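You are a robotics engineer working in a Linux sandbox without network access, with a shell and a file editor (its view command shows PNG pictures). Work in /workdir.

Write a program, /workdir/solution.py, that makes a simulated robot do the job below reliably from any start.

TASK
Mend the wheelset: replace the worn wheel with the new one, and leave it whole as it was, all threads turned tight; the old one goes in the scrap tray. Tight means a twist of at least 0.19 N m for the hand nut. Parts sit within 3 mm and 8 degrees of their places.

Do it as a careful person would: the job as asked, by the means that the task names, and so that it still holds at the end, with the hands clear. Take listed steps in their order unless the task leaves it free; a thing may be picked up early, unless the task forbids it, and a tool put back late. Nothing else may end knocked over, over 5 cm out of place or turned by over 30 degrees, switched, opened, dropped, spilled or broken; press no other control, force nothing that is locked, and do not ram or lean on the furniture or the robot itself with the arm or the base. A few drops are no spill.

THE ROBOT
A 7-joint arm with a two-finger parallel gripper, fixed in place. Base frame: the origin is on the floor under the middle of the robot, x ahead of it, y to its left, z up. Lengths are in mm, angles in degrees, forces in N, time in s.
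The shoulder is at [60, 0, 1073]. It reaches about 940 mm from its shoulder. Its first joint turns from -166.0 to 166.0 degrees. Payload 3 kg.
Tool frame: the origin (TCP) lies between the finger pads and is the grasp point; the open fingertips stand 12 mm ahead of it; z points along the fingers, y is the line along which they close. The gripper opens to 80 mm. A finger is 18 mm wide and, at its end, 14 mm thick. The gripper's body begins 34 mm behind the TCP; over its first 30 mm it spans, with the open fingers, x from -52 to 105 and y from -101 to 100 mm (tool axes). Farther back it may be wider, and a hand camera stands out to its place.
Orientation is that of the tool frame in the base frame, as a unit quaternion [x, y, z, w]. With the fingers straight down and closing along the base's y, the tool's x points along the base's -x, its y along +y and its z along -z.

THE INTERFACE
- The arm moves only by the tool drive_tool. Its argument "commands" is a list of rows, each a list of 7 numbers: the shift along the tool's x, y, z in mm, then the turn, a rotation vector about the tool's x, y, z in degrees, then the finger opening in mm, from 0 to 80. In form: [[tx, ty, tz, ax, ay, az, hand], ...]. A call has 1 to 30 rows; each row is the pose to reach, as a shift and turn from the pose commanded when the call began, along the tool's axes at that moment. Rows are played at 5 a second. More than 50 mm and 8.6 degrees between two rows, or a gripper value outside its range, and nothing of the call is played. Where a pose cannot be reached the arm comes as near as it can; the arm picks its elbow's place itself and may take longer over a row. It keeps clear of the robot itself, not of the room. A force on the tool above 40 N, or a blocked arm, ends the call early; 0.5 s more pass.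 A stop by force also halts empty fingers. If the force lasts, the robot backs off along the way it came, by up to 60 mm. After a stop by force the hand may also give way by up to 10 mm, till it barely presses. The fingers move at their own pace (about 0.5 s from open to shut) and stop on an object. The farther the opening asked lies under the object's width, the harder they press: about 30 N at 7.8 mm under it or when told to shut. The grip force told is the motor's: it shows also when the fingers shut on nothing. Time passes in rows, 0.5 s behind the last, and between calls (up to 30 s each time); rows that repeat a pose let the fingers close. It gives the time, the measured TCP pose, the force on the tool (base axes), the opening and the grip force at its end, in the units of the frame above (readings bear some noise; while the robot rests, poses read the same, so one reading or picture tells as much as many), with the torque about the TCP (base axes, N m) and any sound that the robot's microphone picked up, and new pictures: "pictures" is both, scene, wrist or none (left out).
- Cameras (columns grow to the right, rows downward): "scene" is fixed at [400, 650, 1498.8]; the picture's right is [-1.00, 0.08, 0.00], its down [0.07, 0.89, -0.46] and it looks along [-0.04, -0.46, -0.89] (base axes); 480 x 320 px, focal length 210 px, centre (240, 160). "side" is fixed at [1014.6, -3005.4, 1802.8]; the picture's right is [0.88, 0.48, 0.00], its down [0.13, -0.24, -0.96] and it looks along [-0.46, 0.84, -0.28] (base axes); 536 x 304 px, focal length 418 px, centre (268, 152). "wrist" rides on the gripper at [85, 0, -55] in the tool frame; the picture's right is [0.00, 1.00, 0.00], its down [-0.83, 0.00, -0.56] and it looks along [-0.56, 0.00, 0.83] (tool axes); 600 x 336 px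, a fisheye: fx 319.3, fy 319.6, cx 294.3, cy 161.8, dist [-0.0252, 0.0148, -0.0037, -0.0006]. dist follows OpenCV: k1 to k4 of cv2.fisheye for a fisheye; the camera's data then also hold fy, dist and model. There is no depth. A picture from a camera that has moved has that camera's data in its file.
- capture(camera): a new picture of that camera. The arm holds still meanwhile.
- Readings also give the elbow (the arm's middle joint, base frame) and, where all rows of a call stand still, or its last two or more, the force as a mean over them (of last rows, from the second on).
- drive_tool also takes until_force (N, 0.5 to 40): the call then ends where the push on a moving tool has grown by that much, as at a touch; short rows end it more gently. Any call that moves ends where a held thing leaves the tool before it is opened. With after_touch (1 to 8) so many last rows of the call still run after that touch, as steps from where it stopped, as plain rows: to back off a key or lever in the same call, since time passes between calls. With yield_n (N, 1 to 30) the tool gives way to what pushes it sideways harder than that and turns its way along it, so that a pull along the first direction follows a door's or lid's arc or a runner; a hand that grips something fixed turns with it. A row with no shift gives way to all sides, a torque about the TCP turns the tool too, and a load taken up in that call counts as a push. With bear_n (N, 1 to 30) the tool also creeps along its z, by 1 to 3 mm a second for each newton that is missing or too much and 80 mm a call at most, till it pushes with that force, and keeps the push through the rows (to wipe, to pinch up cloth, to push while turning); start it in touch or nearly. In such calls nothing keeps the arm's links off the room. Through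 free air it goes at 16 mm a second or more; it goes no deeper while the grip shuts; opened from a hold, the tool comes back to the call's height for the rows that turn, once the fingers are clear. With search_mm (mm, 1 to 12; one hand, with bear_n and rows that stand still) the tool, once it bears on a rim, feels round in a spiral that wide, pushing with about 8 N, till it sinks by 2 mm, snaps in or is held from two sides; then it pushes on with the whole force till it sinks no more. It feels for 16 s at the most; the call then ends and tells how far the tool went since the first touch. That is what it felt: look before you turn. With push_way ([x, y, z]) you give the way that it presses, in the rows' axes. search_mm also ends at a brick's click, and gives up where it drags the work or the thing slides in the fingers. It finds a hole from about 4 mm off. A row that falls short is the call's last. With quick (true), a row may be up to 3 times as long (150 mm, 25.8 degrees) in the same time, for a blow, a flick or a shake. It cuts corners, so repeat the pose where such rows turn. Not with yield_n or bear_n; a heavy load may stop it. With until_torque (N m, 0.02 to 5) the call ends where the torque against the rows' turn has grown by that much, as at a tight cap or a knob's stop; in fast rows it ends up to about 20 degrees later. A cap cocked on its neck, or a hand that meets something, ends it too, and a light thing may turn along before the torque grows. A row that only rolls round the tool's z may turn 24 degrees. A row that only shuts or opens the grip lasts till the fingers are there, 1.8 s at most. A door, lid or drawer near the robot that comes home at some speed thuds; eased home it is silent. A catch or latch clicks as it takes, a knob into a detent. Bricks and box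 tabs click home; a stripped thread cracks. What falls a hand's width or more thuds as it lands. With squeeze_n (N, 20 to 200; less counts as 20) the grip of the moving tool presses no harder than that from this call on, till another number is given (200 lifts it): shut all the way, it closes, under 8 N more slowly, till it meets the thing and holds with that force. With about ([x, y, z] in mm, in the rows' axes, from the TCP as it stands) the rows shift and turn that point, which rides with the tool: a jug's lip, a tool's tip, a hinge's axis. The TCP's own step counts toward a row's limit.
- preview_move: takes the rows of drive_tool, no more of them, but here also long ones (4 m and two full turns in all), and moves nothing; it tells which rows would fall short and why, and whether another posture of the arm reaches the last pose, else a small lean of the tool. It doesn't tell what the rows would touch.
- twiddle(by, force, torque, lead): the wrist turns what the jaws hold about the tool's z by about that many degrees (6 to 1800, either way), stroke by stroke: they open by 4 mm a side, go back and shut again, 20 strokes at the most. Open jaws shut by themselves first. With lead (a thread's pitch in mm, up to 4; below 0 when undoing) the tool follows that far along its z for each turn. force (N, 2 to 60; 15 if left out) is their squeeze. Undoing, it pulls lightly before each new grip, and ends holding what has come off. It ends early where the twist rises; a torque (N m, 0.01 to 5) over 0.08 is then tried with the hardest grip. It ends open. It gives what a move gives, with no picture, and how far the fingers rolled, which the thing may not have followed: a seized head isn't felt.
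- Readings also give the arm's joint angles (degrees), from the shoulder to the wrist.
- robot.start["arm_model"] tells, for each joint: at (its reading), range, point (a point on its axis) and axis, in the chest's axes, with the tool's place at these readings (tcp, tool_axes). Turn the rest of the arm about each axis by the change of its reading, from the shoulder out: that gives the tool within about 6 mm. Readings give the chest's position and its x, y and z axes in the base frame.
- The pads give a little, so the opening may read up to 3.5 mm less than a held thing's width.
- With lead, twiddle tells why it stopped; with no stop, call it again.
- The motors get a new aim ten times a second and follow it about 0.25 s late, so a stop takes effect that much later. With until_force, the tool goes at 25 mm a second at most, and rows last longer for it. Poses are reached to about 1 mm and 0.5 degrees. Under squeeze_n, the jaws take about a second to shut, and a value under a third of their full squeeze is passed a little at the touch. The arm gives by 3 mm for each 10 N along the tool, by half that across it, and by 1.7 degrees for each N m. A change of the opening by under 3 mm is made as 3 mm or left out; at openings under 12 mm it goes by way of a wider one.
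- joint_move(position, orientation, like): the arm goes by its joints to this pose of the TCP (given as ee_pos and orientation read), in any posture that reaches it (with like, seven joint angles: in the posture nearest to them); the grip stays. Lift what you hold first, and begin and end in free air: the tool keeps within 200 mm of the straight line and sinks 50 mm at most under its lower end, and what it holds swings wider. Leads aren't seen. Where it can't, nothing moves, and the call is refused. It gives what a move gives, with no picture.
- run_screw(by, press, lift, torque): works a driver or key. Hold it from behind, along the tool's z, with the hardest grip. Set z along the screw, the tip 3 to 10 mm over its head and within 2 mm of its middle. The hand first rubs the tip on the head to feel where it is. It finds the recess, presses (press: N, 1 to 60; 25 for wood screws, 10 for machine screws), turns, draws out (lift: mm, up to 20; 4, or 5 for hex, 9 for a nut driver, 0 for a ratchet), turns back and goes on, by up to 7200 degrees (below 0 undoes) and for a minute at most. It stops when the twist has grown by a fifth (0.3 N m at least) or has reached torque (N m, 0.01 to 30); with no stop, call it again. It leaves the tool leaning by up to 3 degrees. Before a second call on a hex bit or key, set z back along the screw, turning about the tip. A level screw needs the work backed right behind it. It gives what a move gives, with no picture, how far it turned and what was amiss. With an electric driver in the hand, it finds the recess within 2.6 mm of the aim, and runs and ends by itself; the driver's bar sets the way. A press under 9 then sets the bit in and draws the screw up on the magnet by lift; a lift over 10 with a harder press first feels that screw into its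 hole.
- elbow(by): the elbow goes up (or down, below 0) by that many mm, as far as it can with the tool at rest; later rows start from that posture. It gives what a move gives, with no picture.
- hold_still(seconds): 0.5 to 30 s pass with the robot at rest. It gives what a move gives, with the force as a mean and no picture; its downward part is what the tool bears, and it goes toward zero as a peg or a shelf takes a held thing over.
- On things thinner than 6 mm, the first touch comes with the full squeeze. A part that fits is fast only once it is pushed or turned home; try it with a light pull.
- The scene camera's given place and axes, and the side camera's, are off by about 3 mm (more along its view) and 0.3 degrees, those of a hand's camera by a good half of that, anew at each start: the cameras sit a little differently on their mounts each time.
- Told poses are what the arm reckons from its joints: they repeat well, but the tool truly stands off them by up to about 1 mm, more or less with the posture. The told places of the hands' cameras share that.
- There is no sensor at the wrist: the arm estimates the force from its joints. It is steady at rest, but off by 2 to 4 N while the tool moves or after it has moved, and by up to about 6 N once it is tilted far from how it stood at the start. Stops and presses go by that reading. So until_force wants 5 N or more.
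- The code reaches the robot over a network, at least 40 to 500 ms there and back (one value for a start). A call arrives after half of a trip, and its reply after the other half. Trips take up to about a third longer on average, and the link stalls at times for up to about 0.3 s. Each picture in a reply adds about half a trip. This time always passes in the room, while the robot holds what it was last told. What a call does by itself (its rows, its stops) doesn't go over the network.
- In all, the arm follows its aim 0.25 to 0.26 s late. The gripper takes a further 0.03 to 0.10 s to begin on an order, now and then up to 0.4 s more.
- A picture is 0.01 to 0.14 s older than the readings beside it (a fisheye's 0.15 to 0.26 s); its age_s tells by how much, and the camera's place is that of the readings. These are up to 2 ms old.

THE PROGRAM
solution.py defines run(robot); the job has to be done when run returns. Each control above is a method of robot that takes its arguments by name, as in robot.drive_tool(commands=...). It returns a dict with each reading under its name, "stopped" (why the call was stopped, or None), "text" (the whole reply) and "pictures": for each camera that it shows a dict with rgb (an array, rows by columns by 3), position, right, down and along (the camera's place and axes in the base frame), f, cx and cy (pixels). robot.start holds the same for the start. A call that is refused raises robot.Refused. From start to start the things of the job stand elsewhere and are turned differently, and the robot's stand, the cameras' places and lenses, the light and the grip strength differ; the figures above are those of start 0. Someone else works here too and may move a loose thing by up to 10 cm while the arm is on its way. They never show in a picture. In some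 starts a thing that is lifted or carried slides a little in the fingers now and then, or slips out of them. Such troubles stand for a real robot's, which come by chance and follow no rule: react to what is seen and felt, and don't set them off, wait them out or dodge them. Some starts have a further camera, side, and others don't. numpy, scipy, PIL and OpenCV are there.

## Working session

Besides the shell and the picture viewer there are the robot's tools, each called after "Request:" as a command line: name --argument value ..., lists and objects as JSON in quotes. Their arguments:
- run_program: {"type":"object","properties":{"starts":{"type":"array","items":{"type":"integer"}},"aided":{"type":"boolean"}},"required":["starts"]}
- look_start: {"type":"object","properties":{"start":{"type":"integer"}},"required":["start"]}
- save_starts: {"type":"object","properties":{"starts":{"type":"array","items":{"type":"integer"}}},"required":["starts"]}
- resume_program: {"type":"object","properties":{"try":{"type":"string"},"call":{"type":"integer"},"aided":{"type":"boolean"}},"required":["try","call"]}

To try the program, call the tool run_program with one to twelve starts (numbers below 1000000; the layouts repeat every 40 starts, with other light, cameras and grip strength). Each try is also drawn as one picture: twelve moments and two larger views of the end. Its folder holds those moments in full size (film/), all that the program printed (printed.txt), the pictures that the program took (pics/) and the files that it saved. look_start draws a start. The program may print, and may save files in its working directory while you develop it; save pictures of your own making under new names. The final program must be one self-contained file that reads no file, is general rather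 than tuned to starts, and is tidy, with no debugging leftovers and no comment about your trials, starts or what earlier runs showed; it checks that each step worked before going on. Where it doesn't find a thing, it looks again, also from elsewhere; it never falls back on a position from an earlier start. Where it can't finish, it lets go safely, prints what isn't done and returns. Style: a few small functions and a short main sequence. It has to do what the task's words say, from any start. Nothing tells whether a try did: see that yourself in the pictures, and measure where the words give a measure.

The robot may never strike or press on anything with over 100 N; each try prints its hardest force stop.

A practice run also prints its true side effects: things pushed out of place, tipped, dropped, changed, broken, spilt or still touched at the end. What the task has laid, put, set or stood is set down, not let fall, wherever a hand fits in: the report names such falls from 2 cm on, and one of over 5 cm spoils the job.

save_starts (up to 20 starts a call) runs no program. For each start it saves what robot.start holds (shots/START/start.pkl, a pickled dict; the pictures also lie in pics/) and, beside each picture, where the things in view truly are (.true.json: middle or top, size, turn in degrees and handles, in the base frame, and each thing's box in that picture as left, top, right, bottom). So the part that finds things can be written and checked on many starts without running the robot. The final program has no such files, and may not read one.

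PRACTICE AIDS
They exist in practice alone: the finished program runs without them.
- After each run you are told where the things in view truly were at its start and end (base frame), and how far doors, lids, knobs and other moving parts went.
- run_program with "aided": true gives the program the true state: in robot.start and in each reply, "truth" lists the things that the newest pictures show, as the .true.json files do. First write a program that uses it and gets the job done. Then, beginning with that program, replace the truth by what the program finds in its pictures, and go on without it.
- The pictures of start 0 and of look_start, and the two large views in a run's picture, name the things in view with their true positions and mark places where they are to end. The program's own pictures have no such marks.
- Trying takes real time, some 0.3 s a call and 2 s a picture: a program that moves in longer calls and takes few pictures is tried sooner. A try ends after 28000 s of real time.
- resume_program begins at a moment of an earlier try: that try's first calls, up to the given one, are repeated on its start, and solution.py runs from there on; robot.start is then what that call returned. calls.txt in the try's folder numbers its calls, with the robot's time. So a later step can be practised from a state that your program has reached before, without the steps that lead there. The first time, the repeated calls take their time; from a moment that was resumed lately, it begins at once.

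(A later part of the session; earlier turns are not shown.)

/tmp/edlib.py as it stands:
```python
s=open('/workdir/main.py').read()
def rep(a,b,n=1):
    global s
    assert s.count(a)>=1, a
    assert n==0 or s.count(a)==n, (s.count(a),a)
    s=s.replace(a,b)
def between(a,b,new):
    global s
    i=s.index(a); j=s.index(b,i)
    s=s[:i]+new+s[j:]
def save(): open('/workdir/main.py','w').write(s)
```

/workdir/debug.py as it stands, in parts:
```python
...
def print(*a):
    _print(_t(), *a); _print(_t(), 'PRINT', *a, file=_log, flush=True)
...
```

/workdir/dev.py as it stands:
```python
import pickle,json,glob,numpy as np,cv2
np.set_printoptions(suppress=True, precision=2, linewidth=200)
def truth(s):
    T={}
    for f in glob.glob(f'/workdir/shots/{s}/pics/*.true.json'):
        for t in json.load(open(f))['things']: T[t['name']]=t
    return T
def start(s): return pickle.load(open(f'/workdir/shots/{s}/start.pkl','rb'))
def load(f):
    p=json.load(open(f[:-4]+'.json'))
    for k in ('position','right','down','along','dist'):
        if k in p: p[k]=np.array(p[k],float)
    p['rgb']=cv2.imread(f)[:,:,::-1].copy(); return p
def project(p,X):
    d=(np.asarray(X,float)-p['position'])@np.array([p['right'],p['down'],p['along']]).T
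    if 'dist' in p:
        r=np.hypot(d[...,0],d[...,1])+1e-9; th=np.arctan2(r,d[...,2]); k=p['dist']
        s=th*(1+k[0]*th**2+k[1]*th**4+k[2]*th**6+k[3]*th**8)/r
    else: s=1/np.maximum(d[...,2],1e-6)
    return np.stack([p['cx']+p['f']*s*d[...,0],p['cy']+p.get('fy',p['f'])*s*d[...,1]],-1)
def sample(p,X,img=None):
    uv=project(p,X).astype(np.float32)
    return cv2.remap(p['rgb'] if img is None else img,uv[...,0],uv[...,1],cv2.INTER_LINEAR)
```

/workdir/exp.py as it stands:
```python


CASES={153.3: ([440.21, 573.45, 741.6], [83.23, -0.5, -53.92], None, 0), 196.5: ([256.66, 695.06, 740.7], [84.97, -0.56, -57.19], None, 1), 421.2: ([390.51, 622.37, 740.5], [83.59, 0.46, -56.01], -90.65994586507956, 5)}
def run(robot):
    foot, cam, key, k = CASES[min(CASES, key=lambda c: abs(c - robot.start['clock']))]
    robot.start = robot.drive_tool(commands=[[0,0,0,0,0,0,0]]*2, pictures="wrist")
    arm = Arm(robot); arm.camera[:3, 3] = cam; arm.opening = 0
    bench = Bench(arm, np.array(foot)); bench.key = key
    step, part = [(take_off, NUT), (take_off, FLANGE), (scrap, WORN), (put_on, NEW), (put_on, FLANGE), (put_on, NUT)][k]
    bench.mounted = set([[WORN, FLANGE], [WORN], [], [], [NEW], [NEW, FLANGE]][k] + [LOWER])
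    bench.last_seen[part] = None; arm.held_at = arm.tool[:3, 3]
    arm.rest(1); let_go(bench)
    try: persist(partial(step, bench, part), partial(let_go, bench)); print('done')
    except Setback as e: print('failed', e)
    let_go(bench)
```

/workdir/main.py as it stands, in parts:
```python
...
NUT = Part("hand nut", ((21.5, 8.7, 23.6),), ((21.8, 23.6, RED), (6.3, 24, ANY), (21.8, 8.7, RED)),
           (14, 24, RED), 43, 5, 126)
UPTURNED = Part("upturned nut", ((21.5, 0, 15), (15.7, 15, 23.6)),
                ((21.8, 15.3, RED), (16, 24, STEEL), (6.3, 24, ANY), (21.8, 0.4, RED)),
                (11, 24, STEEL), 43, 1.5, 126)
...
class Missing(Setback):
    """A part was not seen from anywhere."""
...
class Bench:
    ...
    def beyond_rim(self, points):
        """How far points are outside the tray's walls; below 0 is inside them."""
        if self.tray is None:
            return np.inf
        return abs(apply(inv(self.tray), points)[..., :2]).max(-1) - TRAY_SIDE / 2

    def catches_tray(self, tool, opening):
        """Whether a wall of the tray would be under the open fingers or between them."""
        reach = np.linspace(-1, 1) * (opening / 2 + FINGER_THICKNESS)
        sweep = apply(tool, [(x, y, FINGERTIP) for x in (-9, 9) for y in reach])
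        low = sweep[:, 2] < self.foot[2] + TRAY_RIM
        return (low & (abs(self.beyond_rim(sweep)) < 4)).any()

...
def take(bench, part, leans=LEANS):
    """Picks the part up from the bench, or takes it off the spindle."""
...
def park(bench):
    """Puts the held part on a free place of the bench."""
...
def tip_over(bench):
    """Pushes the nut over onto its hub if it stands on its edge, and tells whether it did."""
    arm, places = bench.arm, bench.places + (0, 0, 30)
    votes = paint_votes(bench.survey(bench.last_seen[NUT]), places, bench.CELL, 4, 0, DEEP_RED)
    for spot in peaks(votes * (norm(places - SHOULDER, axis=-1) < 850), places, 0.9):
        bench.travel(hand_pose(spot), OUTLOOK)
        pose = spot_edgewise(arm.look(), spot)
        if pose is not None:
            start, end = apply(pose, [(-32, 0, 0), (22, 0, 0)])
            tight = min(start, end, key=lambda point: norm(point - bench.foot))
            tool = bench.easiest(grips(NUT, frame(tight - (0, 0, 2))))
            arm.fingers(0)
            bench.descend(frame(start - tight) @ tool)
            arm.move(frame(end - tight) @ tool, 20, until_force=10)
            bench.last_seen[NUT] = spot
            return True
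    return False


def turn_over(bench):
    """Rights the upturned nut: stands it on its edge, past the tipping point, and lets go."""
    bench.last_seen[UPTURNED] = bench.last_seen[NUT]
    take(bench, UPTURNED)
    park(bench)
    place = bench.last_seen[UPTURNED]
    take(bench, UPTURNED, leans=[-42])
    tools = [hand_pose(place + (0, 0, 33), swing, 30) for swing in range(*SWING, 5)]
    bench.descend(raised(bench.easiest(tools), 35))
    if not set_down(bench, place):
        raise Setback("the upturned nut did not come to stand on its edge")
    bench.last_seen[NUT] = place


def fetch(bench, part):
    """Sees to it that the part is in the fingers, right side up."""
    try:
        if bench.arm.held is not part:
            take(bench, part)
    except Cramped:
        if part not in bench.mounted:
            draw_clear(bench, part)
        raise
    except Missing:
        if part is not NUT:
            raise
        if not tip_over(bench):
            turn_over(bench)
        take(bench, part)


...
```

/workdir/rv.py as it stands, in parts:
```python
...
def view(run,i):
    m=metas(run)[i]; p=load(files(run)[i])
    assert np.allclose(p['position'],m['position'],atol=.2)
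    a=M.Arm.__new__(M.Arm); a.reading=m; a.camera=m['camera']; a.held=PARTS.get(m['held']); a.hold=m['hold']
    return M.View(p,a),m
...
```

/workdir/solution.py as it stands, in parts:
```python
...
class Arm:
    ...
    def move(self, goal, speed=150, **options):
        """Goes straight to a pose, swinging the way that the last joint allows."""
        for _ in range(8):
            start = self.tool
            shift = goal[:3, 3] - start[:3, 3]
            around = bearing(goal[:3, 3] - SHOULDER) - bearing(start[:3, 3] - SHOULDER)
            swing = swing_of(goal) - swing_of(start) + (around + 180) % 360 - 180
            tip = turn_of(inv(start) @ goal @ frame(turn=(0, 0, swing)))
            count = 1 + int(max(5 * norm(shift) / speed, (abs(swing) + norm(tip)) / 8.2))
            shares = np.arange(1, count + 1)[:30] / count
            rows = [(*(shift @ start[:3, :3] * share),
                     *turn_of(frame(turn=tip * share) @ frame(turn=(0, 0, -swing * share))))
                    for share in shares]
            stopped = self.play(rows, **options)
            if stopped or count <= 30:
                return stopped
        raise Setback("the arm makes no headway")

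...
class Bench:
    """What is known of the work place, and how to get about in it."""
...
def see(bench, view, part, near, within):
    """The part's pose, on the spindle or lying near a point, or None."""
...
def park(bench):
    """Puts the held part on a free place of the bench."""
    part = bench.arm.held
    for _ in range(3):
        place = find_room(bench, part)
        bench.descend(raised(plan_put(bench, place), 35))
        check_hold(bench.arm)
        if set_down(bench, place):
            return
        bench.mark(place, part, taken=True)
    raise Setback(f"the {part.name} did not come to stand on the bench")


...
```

```bash
cd /workdir && grep -E 'VIEW|MEASURE|>> |PRINT' runs/046_start335/log.txt | awk '$1>355 && $1<470' | cut -c1-150 | grep -vE 'spot_tray|\[\] None' | tail -34; python3 rv.py 2 1 046_start334:17 046_start342:41
```

```text
 421.6   MEASURE hand nut  [0.0, 0.24, 0.28, 0.17] None TRUE [239.0, 664.0, 766.0] tilt 169 key 83.0
 426.1   VIEW 54
 426.1   MEASURE hand nut  [0.0, 0.0, 0.0, 0.0] None TRUE [239.0, 664.0, 766.0] tilt 169 key 83.0
 426.1 >> tip_over
 430.3   VIEW 55
 430.3 >> turn_over
 430.3 >> take upturned nut
 432.3 >> locate upturned nut
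 434.3   VIEW 56
 434.3   MEASURE upturned nut  [0.06, 0.0, 0.0, 0.0] None 
 434.3   MEASURE upturned nut  [0.0, 0.0] None 
 434.3   MEASURE upturned nut  [0.0, 0.16, 0.0, 0.0, 0.0, 0.0, 0.0, 0.0, 0.15, 0.0, 0.0, 0.0, 0.0, 0.09] None 
 441.3   VIEW 57
 441.3   MEASURE upturned nut  [0.0, 0.0, 0.0, 0.0] None 
 441.3   MEASURE upturned nut  [0.42] None 
 441.3   MEASURE upturned nut  [0.66, 0.72, 0.69, 0.76, 0.34, 0.34, 0.35] [232.88 672.52 746.52] tilt 10.3 x -0.9 
 447.2   VIEW 58
 447.2   MEASURE upturned nut  [0.43] None 
 447.2   MEASURE upturned nut  [0.86] [239.31 665.68 753.94] tilt 7.7 x -0.0 
 451.8   VIEW 59
 451.8   MEASURE upturned nut  [0.21] None 
 451.8   MEASURE upturned nut  [0.45, 0.42, 0.28, 0.26, 0.44, 0.29, 0.42] None 
 458.4   VIEW 60
 458.4   MEASURE upturned nut  [0.0, 0.0, 0.0, 0.0] None 
 458.4   MEASURE upturned nut  [0.59, 0.19] [230.04 662.58 741.3 ] tilt 0.3 x -0.0 
 463.4   VIEW 61
 463.4   MEASURE upturned nut  [0.43] None 
 463.4   MEASURE upturned nut  [0.94] [239.46 664.6  752.93] tilt 7.2 x -0.1 
 467.9   VIEW 62
 467.9   MEASURE upturned nut  [0.48] None 
 467.9   MEASURE upturned nut  [0.92] [239.43 666.24 754.6 ] tilt 8.3 x -0.1 
 467.9 >> plan_grip upturned nut
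 467.9 PRINT setback: the hand has no room or reach there
 467.9 >> let_go
```

View /workdir/v/a.png

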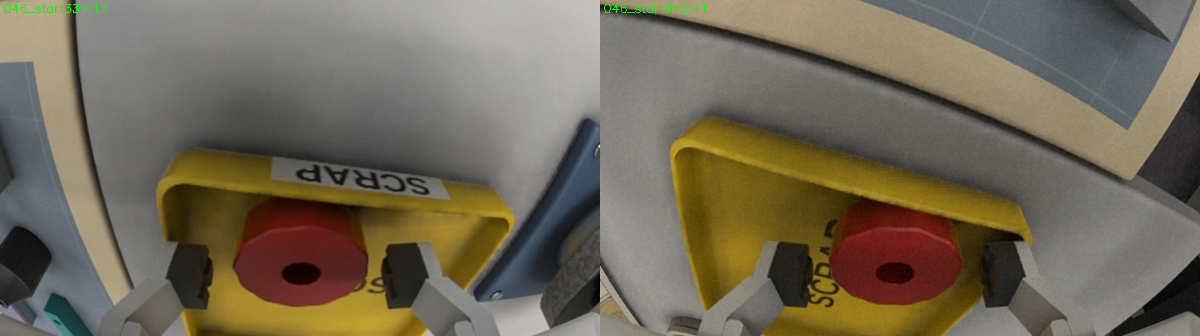

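```bash
cd /workdir && python3 - <<'E'
import sys; sys.path.insert(0,'/tmp')
from edlib import *
rep('(abs(self.beyond_rim(sweep)) < 4)','(abs(self.beyond_rim(sweep)) < 8)')
rep('''    take(bench, UPTURNED)
    park(bench)''','''    fetch(bench, UPTURNED)
    park(bench)''')
save()
E
grep -A2 'PRINT DROP' runs/046_start335/log.txt | cut -c1-160; grep FOOT runs/046_start355/log.txt; sed -n 94,98p runs/045_start355/calls.txt; grep -E ' 18[5-9]\.' runs/046_start335/calls.txt
```

```text
 185.5 PRINT DROP hand nut high
 186.6 #104 rows 1 {'squeeze_n': 200} p [373.9, 551.7, 935.4] sw 179.4 tilt 0.3 F [-1.0, 0.8, 0.7] Tz 0.02 w 52.6 g 0.0 j [  42   24   19  107  -10   49 -172] [
 186.6 >> let_go
  36.1   FOOT [ 695.11 -256.69  740.5 ] shift [ 81.95   1.31 -52.49]
94 151.5 s drive_tool
95 152.5 s drive_tool
96 153.8 s drive_tool
97 158.6 s joint_move
98 160.2 s drive_tool
104 185.5 s drive_tool
105 186.6 s drive_tool
106 187.7 s drive_tool
107 189.1 s drive_tool
```

```bash
cd /workdir && grep FOOT runs/046_start355/log.txt > runs/045_start355/log.txt && python3 mkresume.py 045_start355:152.5:0 046_start335:186.6:0 034_start314:196.5:1 019_start111:421.2:5 && rm runs/045_start355/log.txt && python3 -c "import solution"
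```

```text
045_start355 call ['95']
046_start335 call ['105']
034_start314 call ['121']
019_start111 call ['256']
```

Request:
resume_program --try "045_start355" --call 95

```text
start 355: the program ran to its end; ended at 1468 s after 597 calls; force stops 0; side effects: none; picture: runs/047_start355/film.png
truly, at the start (base frame, mm): roughing wheel middle [695.0, -257.0, 784.0], turned -135.0 degrees; polishing wheel middle [695.0, -257.0, 812.0], turned -135.0 degrees; new wheel middle [879.0, -198.0, 754.0], turned -141.0 degrees; clamp flange middle [695.0, -257.0, 859.0], turned -135.0 degrees; hand nut middle [695.0, -257.0, 878.0], turned -135.0 degrees; worn wheel middle [695.0, -257.0, 840.0], turned -135.0 degrees; scrap tray top [616.0, -400.0, 744.0], turned 45.0 degrees
truly, at the end (base frame, mm): roughing wheel middle [695.0, -257.0, 784.0], turned -135.0 degrees; polishing wheel middle [695.0, -257.0, 812.0], turned -135.0 degrees; new wheel middle [879.0, -198.0, 754.0], turned -141.0 degrees; clamp flange middle [695.0, -257.0, 859.0], turned -135.0 degrees; hand nut middle [446.0, -247.0, 752.0], turned -87.0 degrees; worn wheel middle [695.0, -257.0, 840.0], turned -135.0 degrees; scrap tray top [614.0, -401.0, 744.0], turned 45.0 degrees
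truly, parts that move: teal mailer right inner wall turns from 90 (shut) to 0 (open) degrees: 0 at the start, 0 to 0 on the way, 0 at the end; teal mailer right wall top turns from 90 (shut) to 0 (open) degrees: 0 at the start, 0 to 0 on the way, 0 at the end; teal mailer right outer wall turns from 90 (shut) to 0 (open) degrees: -0 at the start, -0 to -0 on the way, -0 at the end; teal mailer right back ear turns from 90 (shut) to 0 (open) degrees: 0 at the start, 0 to 0 on the way, 0 at the end; teal mailer right lid wing turns from 90 (shut) to 0 (open) degrees: 0 at the start, 0 to 0 on the way, 0 at the end; teal mailer right front ear turns from 90 (shut) to 0 (open) degrees: -0 at the start, -0 to -0 on the way, -0 at the end
 352.9 setback: the hand nut slipped out of the fingers
 514.7 setback: the hand nut was not found
 667.6 setback: the hand nut was not found
 826.6 setback: the hand nut was not found
 989.9 setback: the hand nut was not found
1155.0 setback: the hand nut was not found
1310.4 setback: the hand nut was not found
1459.7 setback: the hand nut was not found
1464.7 failed too many setbacks
```

Request:
resume_program --try "046_start335" --call 105 --aided true

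```text
start 335: the program ran to its end; ended at 1398 s after 494 calls; force stops 0; side effects: none; picture: runs/048_start335/film.png
truly, at the start (base frame, mm): roughing wheel middle [221.0, 589.0, 784.0], turned -45.0 degrees; polishing wheel middle [221.0, 589.0, 812.0], turned -45.0 degrees; new wheel middle [258.0, 722.0, 754.0], turned 42.0 degrees; clamp flange middle [221.0, 589.0, 859.0], turned -45.0 degrees; hand nut middle [221.0, 589.0, 878.0], turned -45.0 degrees; worn wheel middle [221.0, 589.0, 840.0], turned -45.0 degrees; scrap tray top [364.0, 510.0, 744.0], turned 135.0 degrees; battery middle [479.0, 323.0, 768.0], turned -45.0 degrees; battery middle [454.0, 348.0, 768.0], turned -45.0 degrees; target lamp middle [503.0, 298.0, 756.0], turned -45.0 degrees; marker pin middle [526.0, 276.0, 757.0], turned -45.0 degrees; marker pin middle [547.0, 255.0, 757.0], turned -45.0 degrees; parts stand middle [509.0, 293.0, 748.0], turned -45.0 degrees; lens stop middle [503.0, 404.0, 762.0], turned -45.0 degrees; axis wheel middle [560.0, 355.0, 746.0], turned -45.0 degrees; battery cover middle [606.0, 295.0, 751.0], turned -45.0 degrees
truly, at the end (base frame, mm): roughing wheel middle [221.0, 589.0, 784.0], turned -45.0 degrees; polishing wheel middle [221.0, 589.0, 812.0], turned -45.0 degrees; new wheel middle [258.0, 723.0, 754.0], turned 41.0 degrees; clamp flange middle [221.0, 589.0, 859.0], turned -45.0 degrees; hand nut middle [200.0, 683.0, 760.0], turned 173.0 degrees; worn wheel middle [221.0, 589.0, 840.0], turned -45.0 degrees; scrap tray top [364.0, 510.0, 744.0], turned 135.0 degrees; scrap tray middle [364.0, 510.0, 750.0], turned -45.0 degrees
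truly, parts that move: teal mailer right inner wall turns from 90 (shut) to 0 (open) degrees: 0 at the start, 0 to 0 on the way, 0 at the end; teal mailer right wall top turns from 90 (shut) to 0 (open) degrees: 0 at the start, 0 to 0 on the way, 0 at the end; teal mailer right outer wall turns from 90 (shut) to 0 (open) degrees: -0 at the start, -0 to -0 on the way, -0 at the end; teal mailer right back ear turns from 90 (shut) to 0 (open) degrees: 0 at the start, 0 to 0 on the way, 0 at the end; teal mailer right lid wing turns from 90 (shut) to 0 (open) degrees: 0 at the start, 0 to 0 on the way, 0 at the end; teal mailer right front ear turns from 90 (shut) to 0 (open) degrees: -0 at the start, -0 to -0 on the way, -0 at the end
 303.2 setback: the hand has no room or reach there
 414.2 setback: the hand has no room or reach there
 581.6 setback: the upturned nut was not found
 717.6 setback: the hand has no room or reach there
 721.5 while letting go: the arm fell short of a pose
 884.5 setback: the fingers did not get around the upturned nut
1063.4 setback: the fingers did not get around the upturned nut
1204.0 setback: the fingers did not get around the upturned nut
1383.1 setback: the fingers did not get around the upturned nut
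1393.3 failed too many setbacks
```

```bash
cd /workdir; grep -E 'VIEW|MEASURE|>> |PRINT|-> spot_edge' runs/047_start355/log.txt | awk '$1>345 && $1<516' | cut -c1-140 | grep -vE 'spot_tray|\[\] None' | head -70
```

```text
 347.2   VIEW 30
 347.2   MEASURE hand nut  [0.96] [ 499.36 -211.13  740.9 ] tilt 0.2 x 0.0 
 351.4 >> park
 351.4 >> find_room hand nut
 351.4 >> plan_put
 352.9 PRINT setback: the hand nut slipped out of the fingers
 352.9 >> let_go
 361.7 >> take hand nut
 362.9 >> locate hand nut
 365.7   VIEW 31
 365.7   MEASURE hand nut  [0.0, 0.09, 0.0, 0.0] None 
 370.7   VIEW 32
 370.7   MEASURE hand nut  [0.0, 0.0, 0.0, 0.0] None 
 375.8   VIEW 33
 375.8   MEASURE hand nut  [0.0, 0.0, 0.0, 0.0] None 
 385.6   VIEW 34
 385.6   MEASURE hand nut  [0.08, 0.11, 0.1, 0.06] None 
 391.3   VIEW 35
 391.3   MEASURE hand nut  [0.0, 0.0, 0.0, 0.0] None 
 391.3   MEASURE hand nut  [0.52] [ 967.16 -398.03  740.88] tilt 0.1 x 0.0 
 394.8   VIEW 36
 394.8   MEASURE hand nut  [0.15] None 
 394.8   MEASURE hand nut  [0.36, 0.62, 0.63, 0.44, 0.31, 0.37, 0.39] [ 971.09 -378.39  756.34] tilt 10.7 x -1.4 
 399.5   VIEW 37
 403.1   VIEW 38
 403.1   MEASURE hand nut  [0.0, 0.0, 0.0, 0.0] None 
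 407.2   VIEW 39
 407.2   MEASURE hand nut  [0.1, 0.22, 0.0, 0.0] None 
 411.2   VIEW 40
 411.2   MEASURE hand nut  [0.19, 0.09, 0.1, 0.1] None 
 415.3   VIEW 41
 415.3   MEASURE hand nut  [0.11, 0.4, 0.38, 0.2] None 
 415.3   MEASURE hand nut  [0.36] None 
 415.3   MEASURE hand nut  [0.41, 0.3, 0.28, 0.24, 0.42, 0.46, 0.45] None 
 420.3   VIEW 42
 420.3   MEASURE hand nut  [0.29, 0.11, 0.14, 0.13] None 
 420.3   MEASURE hand nut  [0.4, 0.42] None 
 420.3   MEASURE hand nut  [0.46, 0.49, 0.3, 0.17, 0.26, 0.36, 0.42, 0.27, 0.71, 0.24, 0.21, 0.41, 0.42, 0.54] [ 983.11 -366.23  742.03] til
 425.4   VIEW 43
 425.4 >> tip_over
 429.9   VIEW 44
 432.8   VIEW 45
 432.8 >> spot_edgewise
 432.8   -> spot_edgewise [[   0.85    0.52    0.    432.63]
 444.7 >> take hand nut
 445.9 >> locate hand nut
 452.1   VIEW 46
 452.1   MEASURE hand nut  [0.0, 0.0, 0.0, 0.0] None 
 457.2   VIEW 47
 457.2   MEASURE hand nut  [0.0, 0.0, 0.0, 0.0] None 
 462.6   VIEW 48
 462.6   MEASURE hand nut  [0.0, 0.0, 0.0, 0.0] None 
 472.6   VIEW 49
 472.6   MEASURE hand nut  [0.18, 0.0, 0.0, 0.0] None 
 477.9   VIEW 50
 477.9   MEASURE hand nut  [0.0, 0.0, 0.0, 0.0] None 
 477.9   MEASURE hand nut  [0.43] None 
 477.9   MEASURE hand nut  [0.65, 0.67, 0.42, 0.57, 0.52, 0.6, 0.67] [ 962.87 -390.97  746.47] tilt 7.9 x 0.3 
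 482.7   VIEW 51
 482.7   MEASURE hand nut  [0.41] None 
 482.7   MEASURE hand nut  [0.51, 0.64, 0.63, 0.61, 0.37, 0.52, 0.58] [ 973.37 -379.97  755.16] tilt 10.8 x -0.8 
 487.5   VIEW 52
 491.1   VIEW 53
 491.1   MEASURE hand nut  [0.0, 0.0, 0.0, 0.0] None 
 495.5   VIEW 54
 495.5   MEASURE hand nut  [0.0, 0.0, 0.0, 0.0] None 
 499.4   VIEW 55
 499.4   MEASURE hand nut  [0.1, 0.08, 0.12, 0.06] None 
 503.9   VIEW 56
 503.9   MEASURE hand nut  [0.15, 0.3, 0.28, 0.21] None 
```

```bash
cd /workdir && python3 rv.py 2 1 047_start355:31,45,46,48 048_start335:3,$(python3 -c "
import pickle;print(len(pickle.load(open('runs/048_start335/views.pkl','rb')))-2)"); awk '$1>432 && $1<446' runs/047_start355/log.txt | cut -c1-170; grep -A4 -e '-> spot_edgewise' runs/047_start355/log.txt | cut -c1-100 | head -12
```

```text
 432.8 #140 rows 2 {'pictures': 'wrist'} p [429.2, -226.6, 1005.4] sw -0.0 tilt 0.2 F [-1.9, -1.4, 0.6] Tz -0.02 w 80.2 g 0.2 j [-25 -14  -5 145  -1  49   1] 
 432.8   VIEW 45
 432.8 >> spot_edgewise
 432.8   -> spot_edgewise [[   0.85    0.52    0.    432.63]
 434.6 #141 rows 1 {'squeeze_n': 200} p [429.3, -226.6, 1005.4] sw -0.0 tilt 0.2 F [-1.9, -1.4, 0.6] Tz -0.02 w 0.0 g 27.3 j [-25 -14  -5 145  -1  49   1] 
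 437.7 #142 rows 12 {} p [406.1, -221.6, 935.5] sw -94.8 tilt 0.1 F [-2.4, -0.3, 1.2] Tz 0.21 w 0.0 g 27.1 j [-36 -10   3 153   1  37  93] 
 439.7 #143 rows 7 {} p [405.2, -221.1, 809.9] sw -94.6 tilt 0.1 F [-2.8, 0.8, 1.1] Tz -0.06 w 0.0 g 27.1 j [-35  11   2 153  -1  15  95] 
 441.3 #144 rows 5 {'until_force': 10} p [405.1, -220.2, 785.9] sw -94.7 tilt 0.1 F [-1.8, 2.1, 0.4] Tz 0.0 w 0.0 g 27.1 j [-37  16   3 152  -4  11  98] 
 444.7 #145 rows 14 {'until_force': 10} p [451.3, -248.7, 785.6] sw -95.4 tilt 0.4 F [-4.4, -0.1, -0.7] Tz 0.06 w 0.0 g 27.3 j [-35  21   2 143  -4  16  98] 
 444.7 >> take hand nut
 445.9 #146 rows 1 {'squeeze_n': 200} p [451.3, -248.7, 785.6] sw -94.9 tilt 0.4 F [-4.6, -0.3, -0.5] Tz 0.04 w 80.2 g 0.1 j [-35  21   2 143  -4  16  98] 
 445.9 >> locate hand nut
 232.7   -> spot_edgewise None
 232.7 >> turn_over
 232.7 >> take upturned nut
 233.5 #36 rows 1 {'squeeze_n': 200} p [570.3, -399.4, 1005.6] sw 0.1 tilt 0.3 F [-1.5, 2.6, -0.3] T
 233.5 >> locate upturned nut
--
 432.8   -> spot_edgewise [[   0.85    0.52    0.    432.63]
 [  -0.52    0.85   -0.   -237.34]
 [  -0.      0.      1.    770.5 ]
 [   0.      0.      0.      1.  ]]
 434.6 #141 rows 1 {'squeeze_n': 200} p [429.3, -226.6, 1005.4] sw -0.0 tilt 0.2 F [-1.9, -1.4, 0.6]
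--
```

View /workdir/v/a.png

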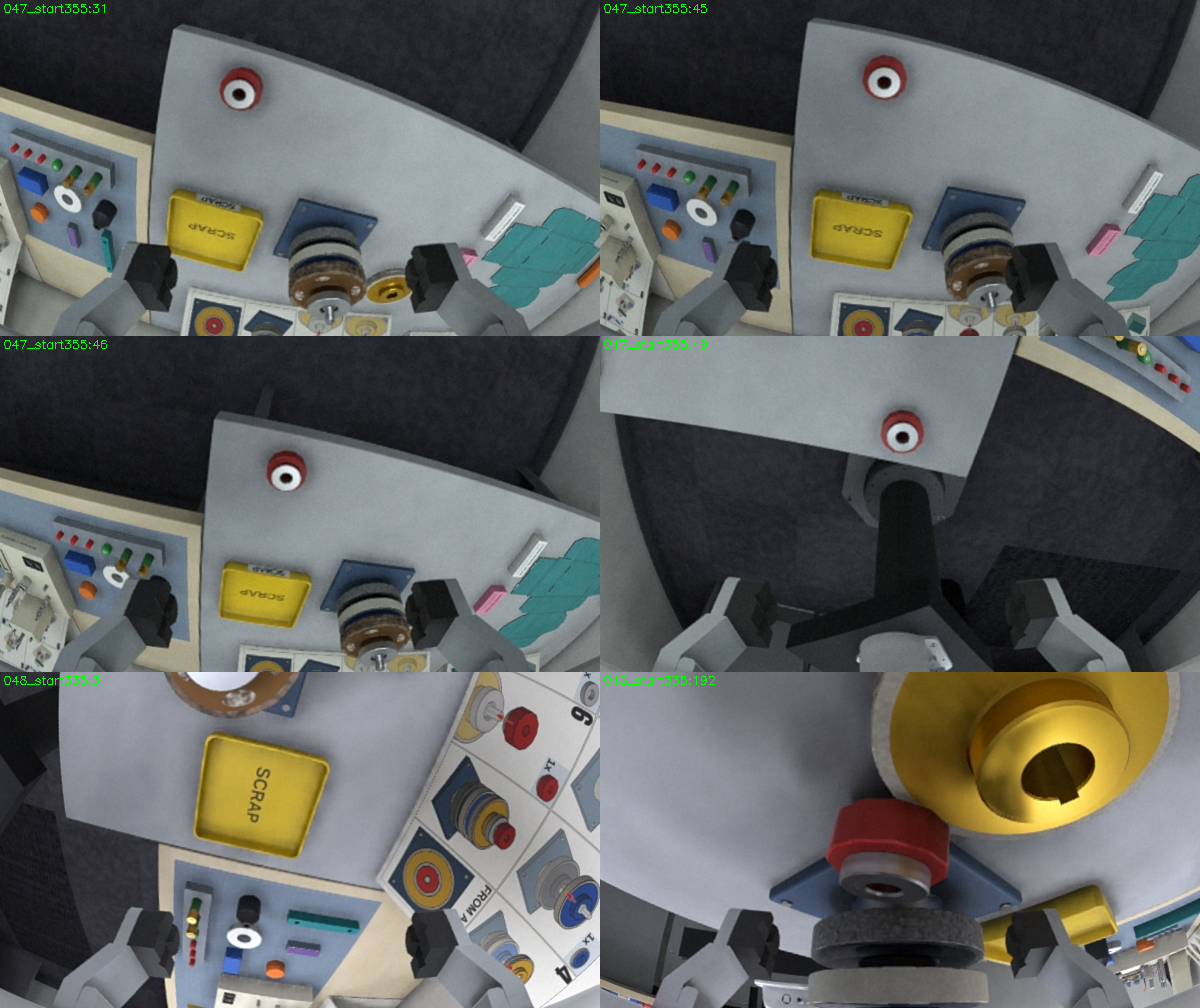

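```bash
cd /workdir && grep -B14 'PRINT setback: the fingers did not\|>> draw_clear' runs/048_start335/log.txt | grep -E 'PLAN|MEASURE|until_force.: 7|PRINT|draw_clear' | grep -v '\[\] None' | cut -c1-175 | tail -42; grep -A14 '>> draw_clear' runs/048_start335/log.txt | grep -E "until_force.: (6|15)" | cut -c1-150;  grep -B3 'fell short' runs/048_start335/log.txt | cut -c1-330
```

```text
 298.6   MEASURE upturned nut  [0.88] [239.7  665.01 752.51] tilt 6.9 x -0.1 
 303.2   MEASURE upturned nut  [0.51] [238.84 663.11 752.4 ] tilt 0.3 x -0.0 
 303.2 >> draw_clear upturned nut
 405.0   MEASURE upturned nut  [0.0, 0.0, 0.0, 0.0] None 
 405.0   MEASURE upturned nut  [0.61] [231.48 662.9  741.28] tilt 0.3 x -0.0 
 409.7   MEASURE upturned nut  [0.49] None 
 409.7   MEASURE upturned nut  [0.87] [239.87 664.68 752.23] tilt 7.0 x -0.1 
 414.2   MEASURE upturned nut  [0.51] [238.66 663.18 752.34] tilt 0.4 x -0.0 
 414.2 >> draw_clear upturned nut
 690.1   MEASURE upturned nut  [0.0, 0.0, 0.0, 0.0] None 
 690.1   MEASURE upturned nut  [0.63, 0.27] [231.09 663.   741.03] tilt 0.3 x -0.0 
 696.5   MEASURE upturned nut  [0.5] None 
 696.5   MEASURE upturned nut  [0.89] [239.47 664.52 752.35] tilt 6.9 x -0.1 
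 701.1   MEASURE upturned nut  [0.54] [238.83 663.2  752.46] tilt 0.3 x -0.0 
 701.1 >> draw_clear upturned nut
 877.8   MEASURE upturned nut  [0.29] None 
 877.8   MEASURE upturned nut  [0.38, 0.62, 0.18, 0.16, 0.39, 0.44, 0.62] [216.21 673.23 752.98] tilt 9.6 x -0.1 
 879.8   MEASURE upturned nut  [0.26] None 
 879.8   MEASURE upturned nut  [0.57, 0.31, 0.24, 0.23, 0.37, 0.66, 0.67] [216.23 673.16 753.  ] tilt 9.6 x -0.1 
 883.3 #276 rows 5 {'until_force': 7} p [215.1, 675.3, 773.8] sw 194.9 tilt 21.3 F [-0.5, 1.3, 1.7] Tz -0.06 w 60.9 g 0.0 j [  72   63    9   60  -13   77 -188] 
 884.5 PRINT setback: the fingers did not get around the upturned nut
1040.2   MEASURE upturned nut  [0.23] None 
1040.2   MEASURE upturned nut  [0.31, 0.6, 0.24, 0.23, 0.35, 0.42, 0.52] [215.98 673.88 753.16] tilt 10.8 x -1.2 
1042.3   MEASURE upturned nut  [0.31] None 
1042.3   MEASURE upturned nut  [0.29, 0.71, 0.3, 0.21, 0.36, 0.43, 0.69] [215.76 673.22 753.18] tilt 9.3 x -1.1 
1046.4 #338 rows 5 {'until_force': 7} p [214.9, 675.9, 772.7] sw 194.5 tilt 21.1 F [-0.7, -0.2, 1.2] Tz 0.03 w 60.9 g 0.1 j [  72   63    9   60  -13   77 -187] 
1047.5 >> draw_clear upturned nut
1063.4 PRINT setback: the fingers did not get around the upturned nut
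1180.4   MEASURE upturned nut  [0.32] None 
1180.4   MEASURE upturned nut  [0.46, 0.26, 0.18, 0.22, 0.48, 0.47, 0.67] [215.35 673.87 752.94] tilt 9.6 x -0.1 
1182.7   MEASURE upturned nut  [0.38] None 
1182.7   MEASURE upturned nut  [0.44, 0.26, 0.11, 0.28, 0.49, 0.49, 0.68] [215.35 674.1  753.13] tilt 9.6 x -0.1 
1186.9 #397 rows 5 {'until_force': 7} p [214.2, 676.5, 773.1] sw 194.7 tilt 21.1 F [-3.4, -0.1, 0.8] Tz 0.07 w 61.0 g 0.0 j [  69   64   15   60  -18   78 -185] 
1188.0 >> draw_clear upturned nut
1204.0 PRINT setback: the fingers did not get around the upturned nut
1360.4   MEASURE upturned nut  [0.34] None 
1360.4   MEASURE upturned nut  [0.43, 0.52, 0.21, 0.25, 0.44, 0.43, 0.59] [215.81 673.69 753.22] tilt 9.7 x -0.1 
1362.3   MEASURE upturned nut  [0.33] None 
1362.3   MEASURE upturned nut  [0.43, 0.64, 0.19, 0.27, 0.42, 0.46, 0.6] [215.69 673.8  753.19] tilt 9.6 x -1.1 
1366.2 #468 rows 5 {'until_force': 7} p [214.6, 675.6, 773.0] sw 194.9 tilt 21.0 F [-0.2, -1.2, 0.3] Tz -0.09 w 61.0 g 0.2 j [  71   63   11   61  -15   77 -187] 
1367.4 >> draw_clear upturned nut
1383.1 PRINT setback: the fingers did not get around the upturned nut
 714.1 #209 rows 14 {'until_force': 6} p [233.5, 671.4, 794.7] sw 185.2 tilt 27.2 F [0.0, -1.7, 0.6] Tz -0.15 w 0.0 g 22.6 j [  71   70   11   43  -12
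 717.6 #211 rows 9 {'until_force': 15} p [201.8, 686.6, 794.8] sw 182.2 tilt 27.1 F [1.2, -4.2, 9.9] Tz -0.01 w 0.0 g 22.7 j [  75   80   11   26  -11
1059.9 #346 rows 14 {'until_force': 6} p [211.0, 683.6, 792.8] sw 195.0 tilt 15.0 F [-0.1, -0.7, 0.0] Tz -0.07 w 0.0 g 26.5 j [  70   57   12   69  -1
1063.4 #348 rows 9 {'until_force': 15} p [186.6, 708.5, 789.6] sw 192.8 tilt 15.0 F [-0.2, -1.5, -2.1] Tz 0.02 w 0.0 g 26.1 j [  73   63   12   59  -1
1200.6 #405 rows 14 {'until_force': 6} p [209.9, 683.9, 792.8] sw 194.8 tilt 14.7 F [0.0, 0.0, -0.3] Tz -0.14 w 0.0 g 25.5 j [  67   58   16   69  -19
1204.0 #407 rows 9 {'until_force': 15} p [185.0, 708.6, 790.2] sw 192.4 tilt 14.7 F [-0.6, -1.4, -1.7] Tz -0.04 w 0.0 g 25.8 j [  70   63   17   60  -
1379.7 #476 rows 14 {'until_force': 6} p [211.0, 683.0, 793.2] sw 194.9 tilt 15.2 F [-1.3, 0.4, 0.3] Tz -0.01 w 0.0 g 26.3 j [  71   57   11   69  -13
1383.1 #478 rows 9 {'until_force': 15} p [185.5, 707.9, 790.0] sw 192.5 tilt 15.2 F [-0.3, -1.5, 0.0] Tz -0.15 w 0.0 g 27.0 j [  73   62   11   59  -1
 717.6 >> let_go
 719.2 #212 rows 1 {'squeeze_n': 200} p [201.9, 686.6, 794.4] sw 182.2 tilt 27.2 F [0.9, -0.9, 0.9] Tz 0.12 w 15.0 g 0.3 j [  75   80   11   26  -11  101 -179] 
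 721.5 #213 rows 8 {} p [203.3, 686.1, 915.2] sw 182.3 tilt 26.9 F [-0.3, 0.3, 0.8] Tz 0.03 w 15.0 g 0.1 j [  77   71    5   23   -5  111 -181] ['out of reach, approached as far as the arm can: row 8 (row 8: the arm is stretched; short by 18.0 mm and 0.0 d']
 721.5 PRINT while letting go: the arm fell short of a pose
```

```bash
cd /workdir && python3 - <<'E'
import sys; sys.path.insert(0,'/tmp')
from edlib import *
rep('''    """Pushes the nut over onto its hub if it stands on its edge, and tells whether it did."""''',
    '''    """Pushes the nut that stands on its edge over onto its hub."""''')
rep('''            bench.last_seen[NUT] = spot
            return True
    return False
''','''            bench.last_seen[NUT] = spot
            return
    raise Missing("the hand nut was not found")
''')
rep('''        if not tip_over(bench):
            turn_over(bench)
''','''        try:
            turn_over(bench)
        except Missing:
            tip_over(bench)
''')
save()
E
grep -l -e '-> spot_edgewise \[' runs/0[34]*/log.txt; grep -m2 PRINT runs/034_start321/log.txt runs/036_start329/log.txt runs/036_start327/log.txt | cut -c1-140
grep FOOT runs/046_start355/log.txt >> runs/047_start355/log.txt; grep ' 352.9 s' runs/047_start355/calls.txt
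```

```text
runs/033_start111/log.txt
runs/034_start322/log.txt
runs/039_start329/log.txt
runs/040_start329/log.txt
runs/043_start329/log.txt
runs/046_start352/log.txt
runs/047_start355/log.txt
runs/034_start321/log.txt: 567.8 PRINT the wheel set is mended
runs/036_start329/log.txt: 510.9 PRINT the wheel set is mended
runs/036_start327/log.txt: 535.1 PRINT the wheel set is mended
202 352.9 s drive_tool
```

```bash
cd /workdir && grep PRINT runs/034_start322/log.txt runs/039_start329/log.txt | head -6 | cut -c1-140; head -2 runs/043_start329/log.txt | cut -c1-100; python3 mkresume.py 047_start355:352.9:0 039_start329:153.3:0 && python3 -c "import solution" && sed -i 's/^    for _ in range(8):\n        try/X/' solution.py && python3 - <<'E'
s=open('/workdir/solution.py').read()
s=s.replace("    for _ in range(8):\n        try:\n            return step()","    for _ in range(3):\n        try:\n            return step()")
open('/workdir/solution.py','w').write(s)
E
```

```text
runs/034_start322/log.txt: 170.2 PRINT setback: the hand nut slipped out of the fingers
runs/034_start322/log.txt: 685.2 PRINT the wheel set is mended
runs/039_start329/log.txt: 151.2 PRINT DROP hand nut [472.1, 524.3, 937.0]
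runs/039_start329/log.txt: 153.3 PRINT setback: the hand nut slipped out of the fingers
runs/039_start329/log.txt: 294.8 PRINT setback: the hand nut was not found
runs/039_start329/log.txt: 360.0 PRINT setback: the hand has no room or reach there
 155.1 #1 rows 1 {} p [472.2, 524.2, 936.6] sw 154.2 tilt 0.3 F [-0.2, -0.7, -1.0] Tz 0.12 w 0.0 g 2
 155.1 >> let_go
047_start355 call ['202']
039_start329 call ['96']
```

Request:
resume_program --try "047_start355" --call 202

```text
start 355: the program ran to its end; ended at 413 s after 35 calls; force stops 0; side effects: none; picture: runs/049_start355/film.png
truly, at the start (base frame, mm): roughing wheel middle [695.0, -257.0, 784.0], turned -135.0 degrees; polishing wheel middle [695.0, -257.0, 812.0], turned -135.0 degrees; new wheel middle [879.0, -198.0, 754.0], turned -141.0 degrees; clamp flange middle [695.0, -257.0, 859.0], turned -135.0 degrees; hand nut middle [695.0, -257.0, 878.0], turned -135.0 degrees; worn wheel middle [695.0, -257.0, 840.0], turned -135.0 degrees; scrap tray top [616.0, -400.0, 744.0], turned 45.0 degrees
truly, at the end (base frame, mm): roughing wheel middle [695.0, -257.0, 784.0], turned -135.0 degrees; polishing wheel middle [695.0, -257.0, 812.0], turned -135.0 degrees; new wheel middle [879.0, -198.0, 754.0], turned -141.0 degrees; clamp flange middle [695.0, -257.0, 859.0], turned -135.0 degrees; hand nut middle [588.0, -145.0, 752.0], turned -67.0 degrees; worn wheel middle [695.0, -257.0, 840.0], turned -135.0 degrees; scrap tray top [614.0, -401.0, 744.0], turned 45.0 degrees
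truly, parts that move: teal mailer right inner wall turns from 90 (shut) to 0 (open) degrees: 0 at the start, 0 to 0 on the way, 0 at the end; teal mailer right wall top turns from 90 (shut) to 0 (open) degrees: 0 at the start, 0 to 0 on the way, 0 at the end; teal mailer right outer wall turns from 90 (shut) to 0 (open) degrees: -0 at the start, -0 to -0 on the way, -0 at the end; teal mailer right front ear turns from 90 (shut) to 0 (open) degrees: -0 at the start, -0 to -0 on the way, -0 at the end
 404.9 done
```

Request:
resume_program --try "039_start329" --call 96

```text
start 329: the program ran to its end; ended at 346 s after 97 calls; force stops 0; side effects: none; picture: runs/050_start329/film.png
truly, at the start (base frame, mm): roughing wheel middle [440.0, 573.0, 784.0], turned 0.0 degrees; polishing wheel middle [440.0, 573.0, 812.0], turned 0.0 degrees; new wheel middle [285.0, 633.0, 754.0], turned -27.0 degrees; clamp flange middle [440.0, 573.0, 859.0], turned 0.0 degrees; hand nut middle [440.0, 573.0, 878.0], turned 0.0 degrees; worn wheel middle [440.0, 573.0, 840.0], turned 0.0 degrees; scrap tray top [597.0, 618.0, 744.0], turned 180.0 degrees; spray carton middle [170.0, 448.0, 751.0], turned 90.0 degrees; cloth carton middle [172.0, 568.0, 749.0], turned 90.0 degrees; teal mailer right inner wall middle [84.0, 505.0, 741.0], turned to 0.0 degrees (shut 90.0, open 0.0); teal mailer right wall top middle [50.0, 505.0, 741.0], turned to 0.0 degrees (shut 90.0, open 0.0); teal mailer right outer wall middle [15.0, 505.0, 741.0], turned to -0.0 degrees (shut 90.0, open 0.0); teal mailer right front ear middle [5.0, 418.0, 741.0], turned to -0.0 degrees (shut 90.0, open 0.0); teal mailer right back ear middle [5.0, 592.0, 741.0], turned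 to 0.0 degrees (shut 90.0, open 0.0)
truly, at the end (base frame, mm): roughing wheel middle [440.0, 573.0, 784.0], turned 0.0 degrees; polishing wheel middle [440.0, 573.0, 812.0], turned 0.0 degrees; new wheel middle [285.0, 633.0, 754.0], turned -27.0 degrees; clamp flange middle [440.0, 573.0, 859.0], turned 0.0 degrees; hand nut middle [317.0, 470.0, 752.0], turned -83.0 degrees; worn wheel middle [440.0, 573.0, 840.0], turned 0.0 degrees; scrap tray top [597.0, 618.0, 744.0], turned 180.0 degrees; spray carton middle [170.0, 448.0, 751.0], turned 90.0 degrees
truly, parts that move: teal mailer right inner wall turns from 90 (shut) to 0 (open) degrees: 0 at the start, 0 to 0 on the way, 0 at the end; teal mailer right wall top turns from 90 (shut) to 0 (open) degrees: 0 at the start, 0 to 0 on the way, 0 at the end; teal mailer right outer wall turns from 90 (shut) to 0 (open) degrees: -0 at the start, -0 to -0 on the way, -0 at the end; teal mailer right front ear turns from 90 (shut) to 0 (open) degrees: -0 at the start, -0 to -0 on the way, -0 at the end; teal mailer right back ear turns from 90 (shut) to 0 (open) degrees: 0 at the start, 0 to 0 on the way, 0 at the end; teal mailer right lid wing turns from 90 (shut) to 0 (open) degrees: 0 at the start, 0 to 0 on the way, 0 at the end
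 340.7 done
```

```bash
cd /workdir; for r in 049_start355 050_start329; do echo == $r; grep -E '>> (take|tip_over|turn_over|park|draw_clear)|PRINT' runs/$r/log.txt | cut -c1-100; done; grep MEASURE runs/049_start355/log.txt | head -3 | cut -c1-140; head -1 runs/049_start355/log.txt | cut -c1-140
```

```text
== 049_start355
 362.9 >> take hand nut
 389.3 >> park
 404.9 PRINT done
== 050_start329
 161.4 >> take hand nut
 226.9 >> turn_over
 226.9 >> take upturned nut
 284.0 >> tip_over
 300.6 >> take hand nut
 325.3 >> park
 340.7 PRINT done
 366.7   MEASURE hand nut  [0.0, 0.09, 0.0, 0.0] None 
 366.7   MEASURE hand nut  [0.91] [ 499.22 -210.67  740.06] tilt 0.0 x -0.0 
 370.6   MEASURE hand nut  [0.92] [ 499.63 -210.72  740.22] tilt 0.1 x 0.0 
 355.7 #1 rows 1 {} p [500.0, -210.7, 935.1] sw 159.8 tilt 0.1 F [-1.8, -0.1, 0.3] Tz 0.01 w 43.7 g 35.2 j [-120  -22   95  137   33   45 -1
```

```bash
cd /workdir && python3 - <<'E'
from rv import *
foot=np.array([695.11,-256.69,740.5])
for i in (31,45,46,48):
    v,m=view('047_start355',i); b=M.Bench(v.arm,foot)
    p=M.see(b,v,M.UPTURNED,np.array([499,-211,740.5]),260)
    print(i,None if p is None else p[:3,3])
E
grep FOOT runs/046_start355/log.txt > runs/045_start355/log.txt && python3 mkresume.py 045_start355:152.5:0 && rm runs/045_start355/log.txt && python3 - <<'E'
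s=open('/workdir/solution.py').read()
s=s.replace("    for _ in range(8):\n        try:\n            return step()","    for _ in range(3):\n        try:\n            return step()")
open('/workdir/solution.py','w').write(s)
E
python3 -c "import solution"
```

```text
31 [ 446.32 -246.3   740.4 ]
45 [ 446.02 -246.45  740.19]
46 [ 446.03 -245.92  740.15]
48 [ 446.95 -246.79  740.36]
045_start355 call ['95']
```

Request:
resume_program --try "045_start355" --call 95

```text
start 355: the program ran to its end; ended at 573 s after 192 calls; force stops 0; side effects: none; picture: runs/051_start355/film.png
truly, at the start (base frame, mm): roughing wheel middle [695.0, -257.0, 784.0], turned -135.0 degrees; polishing wheel middle [695.0, -257.0, 812.0], turned -135.0 degrees; new wheel middle [879.0, -198.0, 754.0], turned -141.0 degrees; clamp flange middle [695.0, -257.0, 859.0], turned -135.0 degrees; hand nut middle [695.0, -257.0, 878.0], turned -135.0 degrees; worn wheel middle [695.0, -257.0, 840.0], turned -135.0 degrees; scrap tray top [616.0, -400.0, 744.0], turned 45.0 degrees
truly, at the end (base frame, mm): roughing wheel middle [695.0, -257.0, 784.0], turned -135.0 degrees; polishing wheel middle [695.0, -257.0, 812.0], turned -135.0 degrees; new wheel middle [879.0, -198.0, 754.0], turned -141.0 degrees; clamp flange middle [695.0, -257.0, 859.0], turned -135.0 degrees; hand nut middle [534.0, -249.0, 761.0], turned -21.0 degrees; worn wheel middle [695.0, -257.0, 840.0], turned -135.0 degrees; scrap tray top [614.0, -401.0, 744.0], turned 45.0 degrees
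truly, parts that move: teal mailer right inner wall turns from 90 (shut) to 0 (open) degrees: 0 at the start, 0 to 0 on the way, 0 at the end; teal mailer right wall top turns from 90 (shut) to 0 (open) degrees: 0 at the start, 0 to 0 on the way, 0 at the end; teal mailer right outer wall turns from 90 (shut) to 0 (open) degrees: -0 at the start, -0 to -0 on the way, -0 at the end; teal mailer right lid wing turns from 90 (shut) to 0 (open) degrees: 0 at the start, 0 to 0 on the way, 0 at the end; teal mailer right back ear turns from 90 (shut) to 0 (open) degrees: 0 at the start, 0 to 0 on the way, 0 at the end; teal mailer right front ear turns from 90 (shut) to 0 (open) degrees: -0 at the start, -0 to -0 on the way, -0 at the end
 303.8 setback: the upturned nut slipped out of the fingers
 433.2 setback: the hand nut was not found
 564.8 setback: the hand nut was not found
 569.2 failed too many setbacks
```

```bash
cd /workdir; grep -E '>> (take|tip_over|turn_over|park|draw_clear)|PRINT|-> spot_edge' runs/051_start355/log.txt | cut -c1-100; V=$(grep -A12 -m1 '>> tip_over' runs/051_start355/log.txt | grep VIEW | awk '{print $3}' | paste -sd,); echo $V; python3 rv.py 1 1.8 051_start355:$V
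```

```text
 161.5 >> take hand nut
 228.2 >> turn_over
 228.2 >> take upturned nut
 254.3 >> park
 270.9 >> take upturned nut
 303.8 PRINT setback: the upturned nut slipped out of the fingers
 308.7 >> take hand nut
 369.4 >> turn_over
 369.4 >> take upturned nut
 428.1 >> tip_over
 433.2 PRINT setback: the hand nut was not found
 437.3 >> take hand nut
 502.5 >> turn_over
 502.5 >> take upturned nut
 559.9 >> tip_over
 564.8 PRINT setback: the hand nut was not found
 569.2 PRINT failed too many setbacks
46
```

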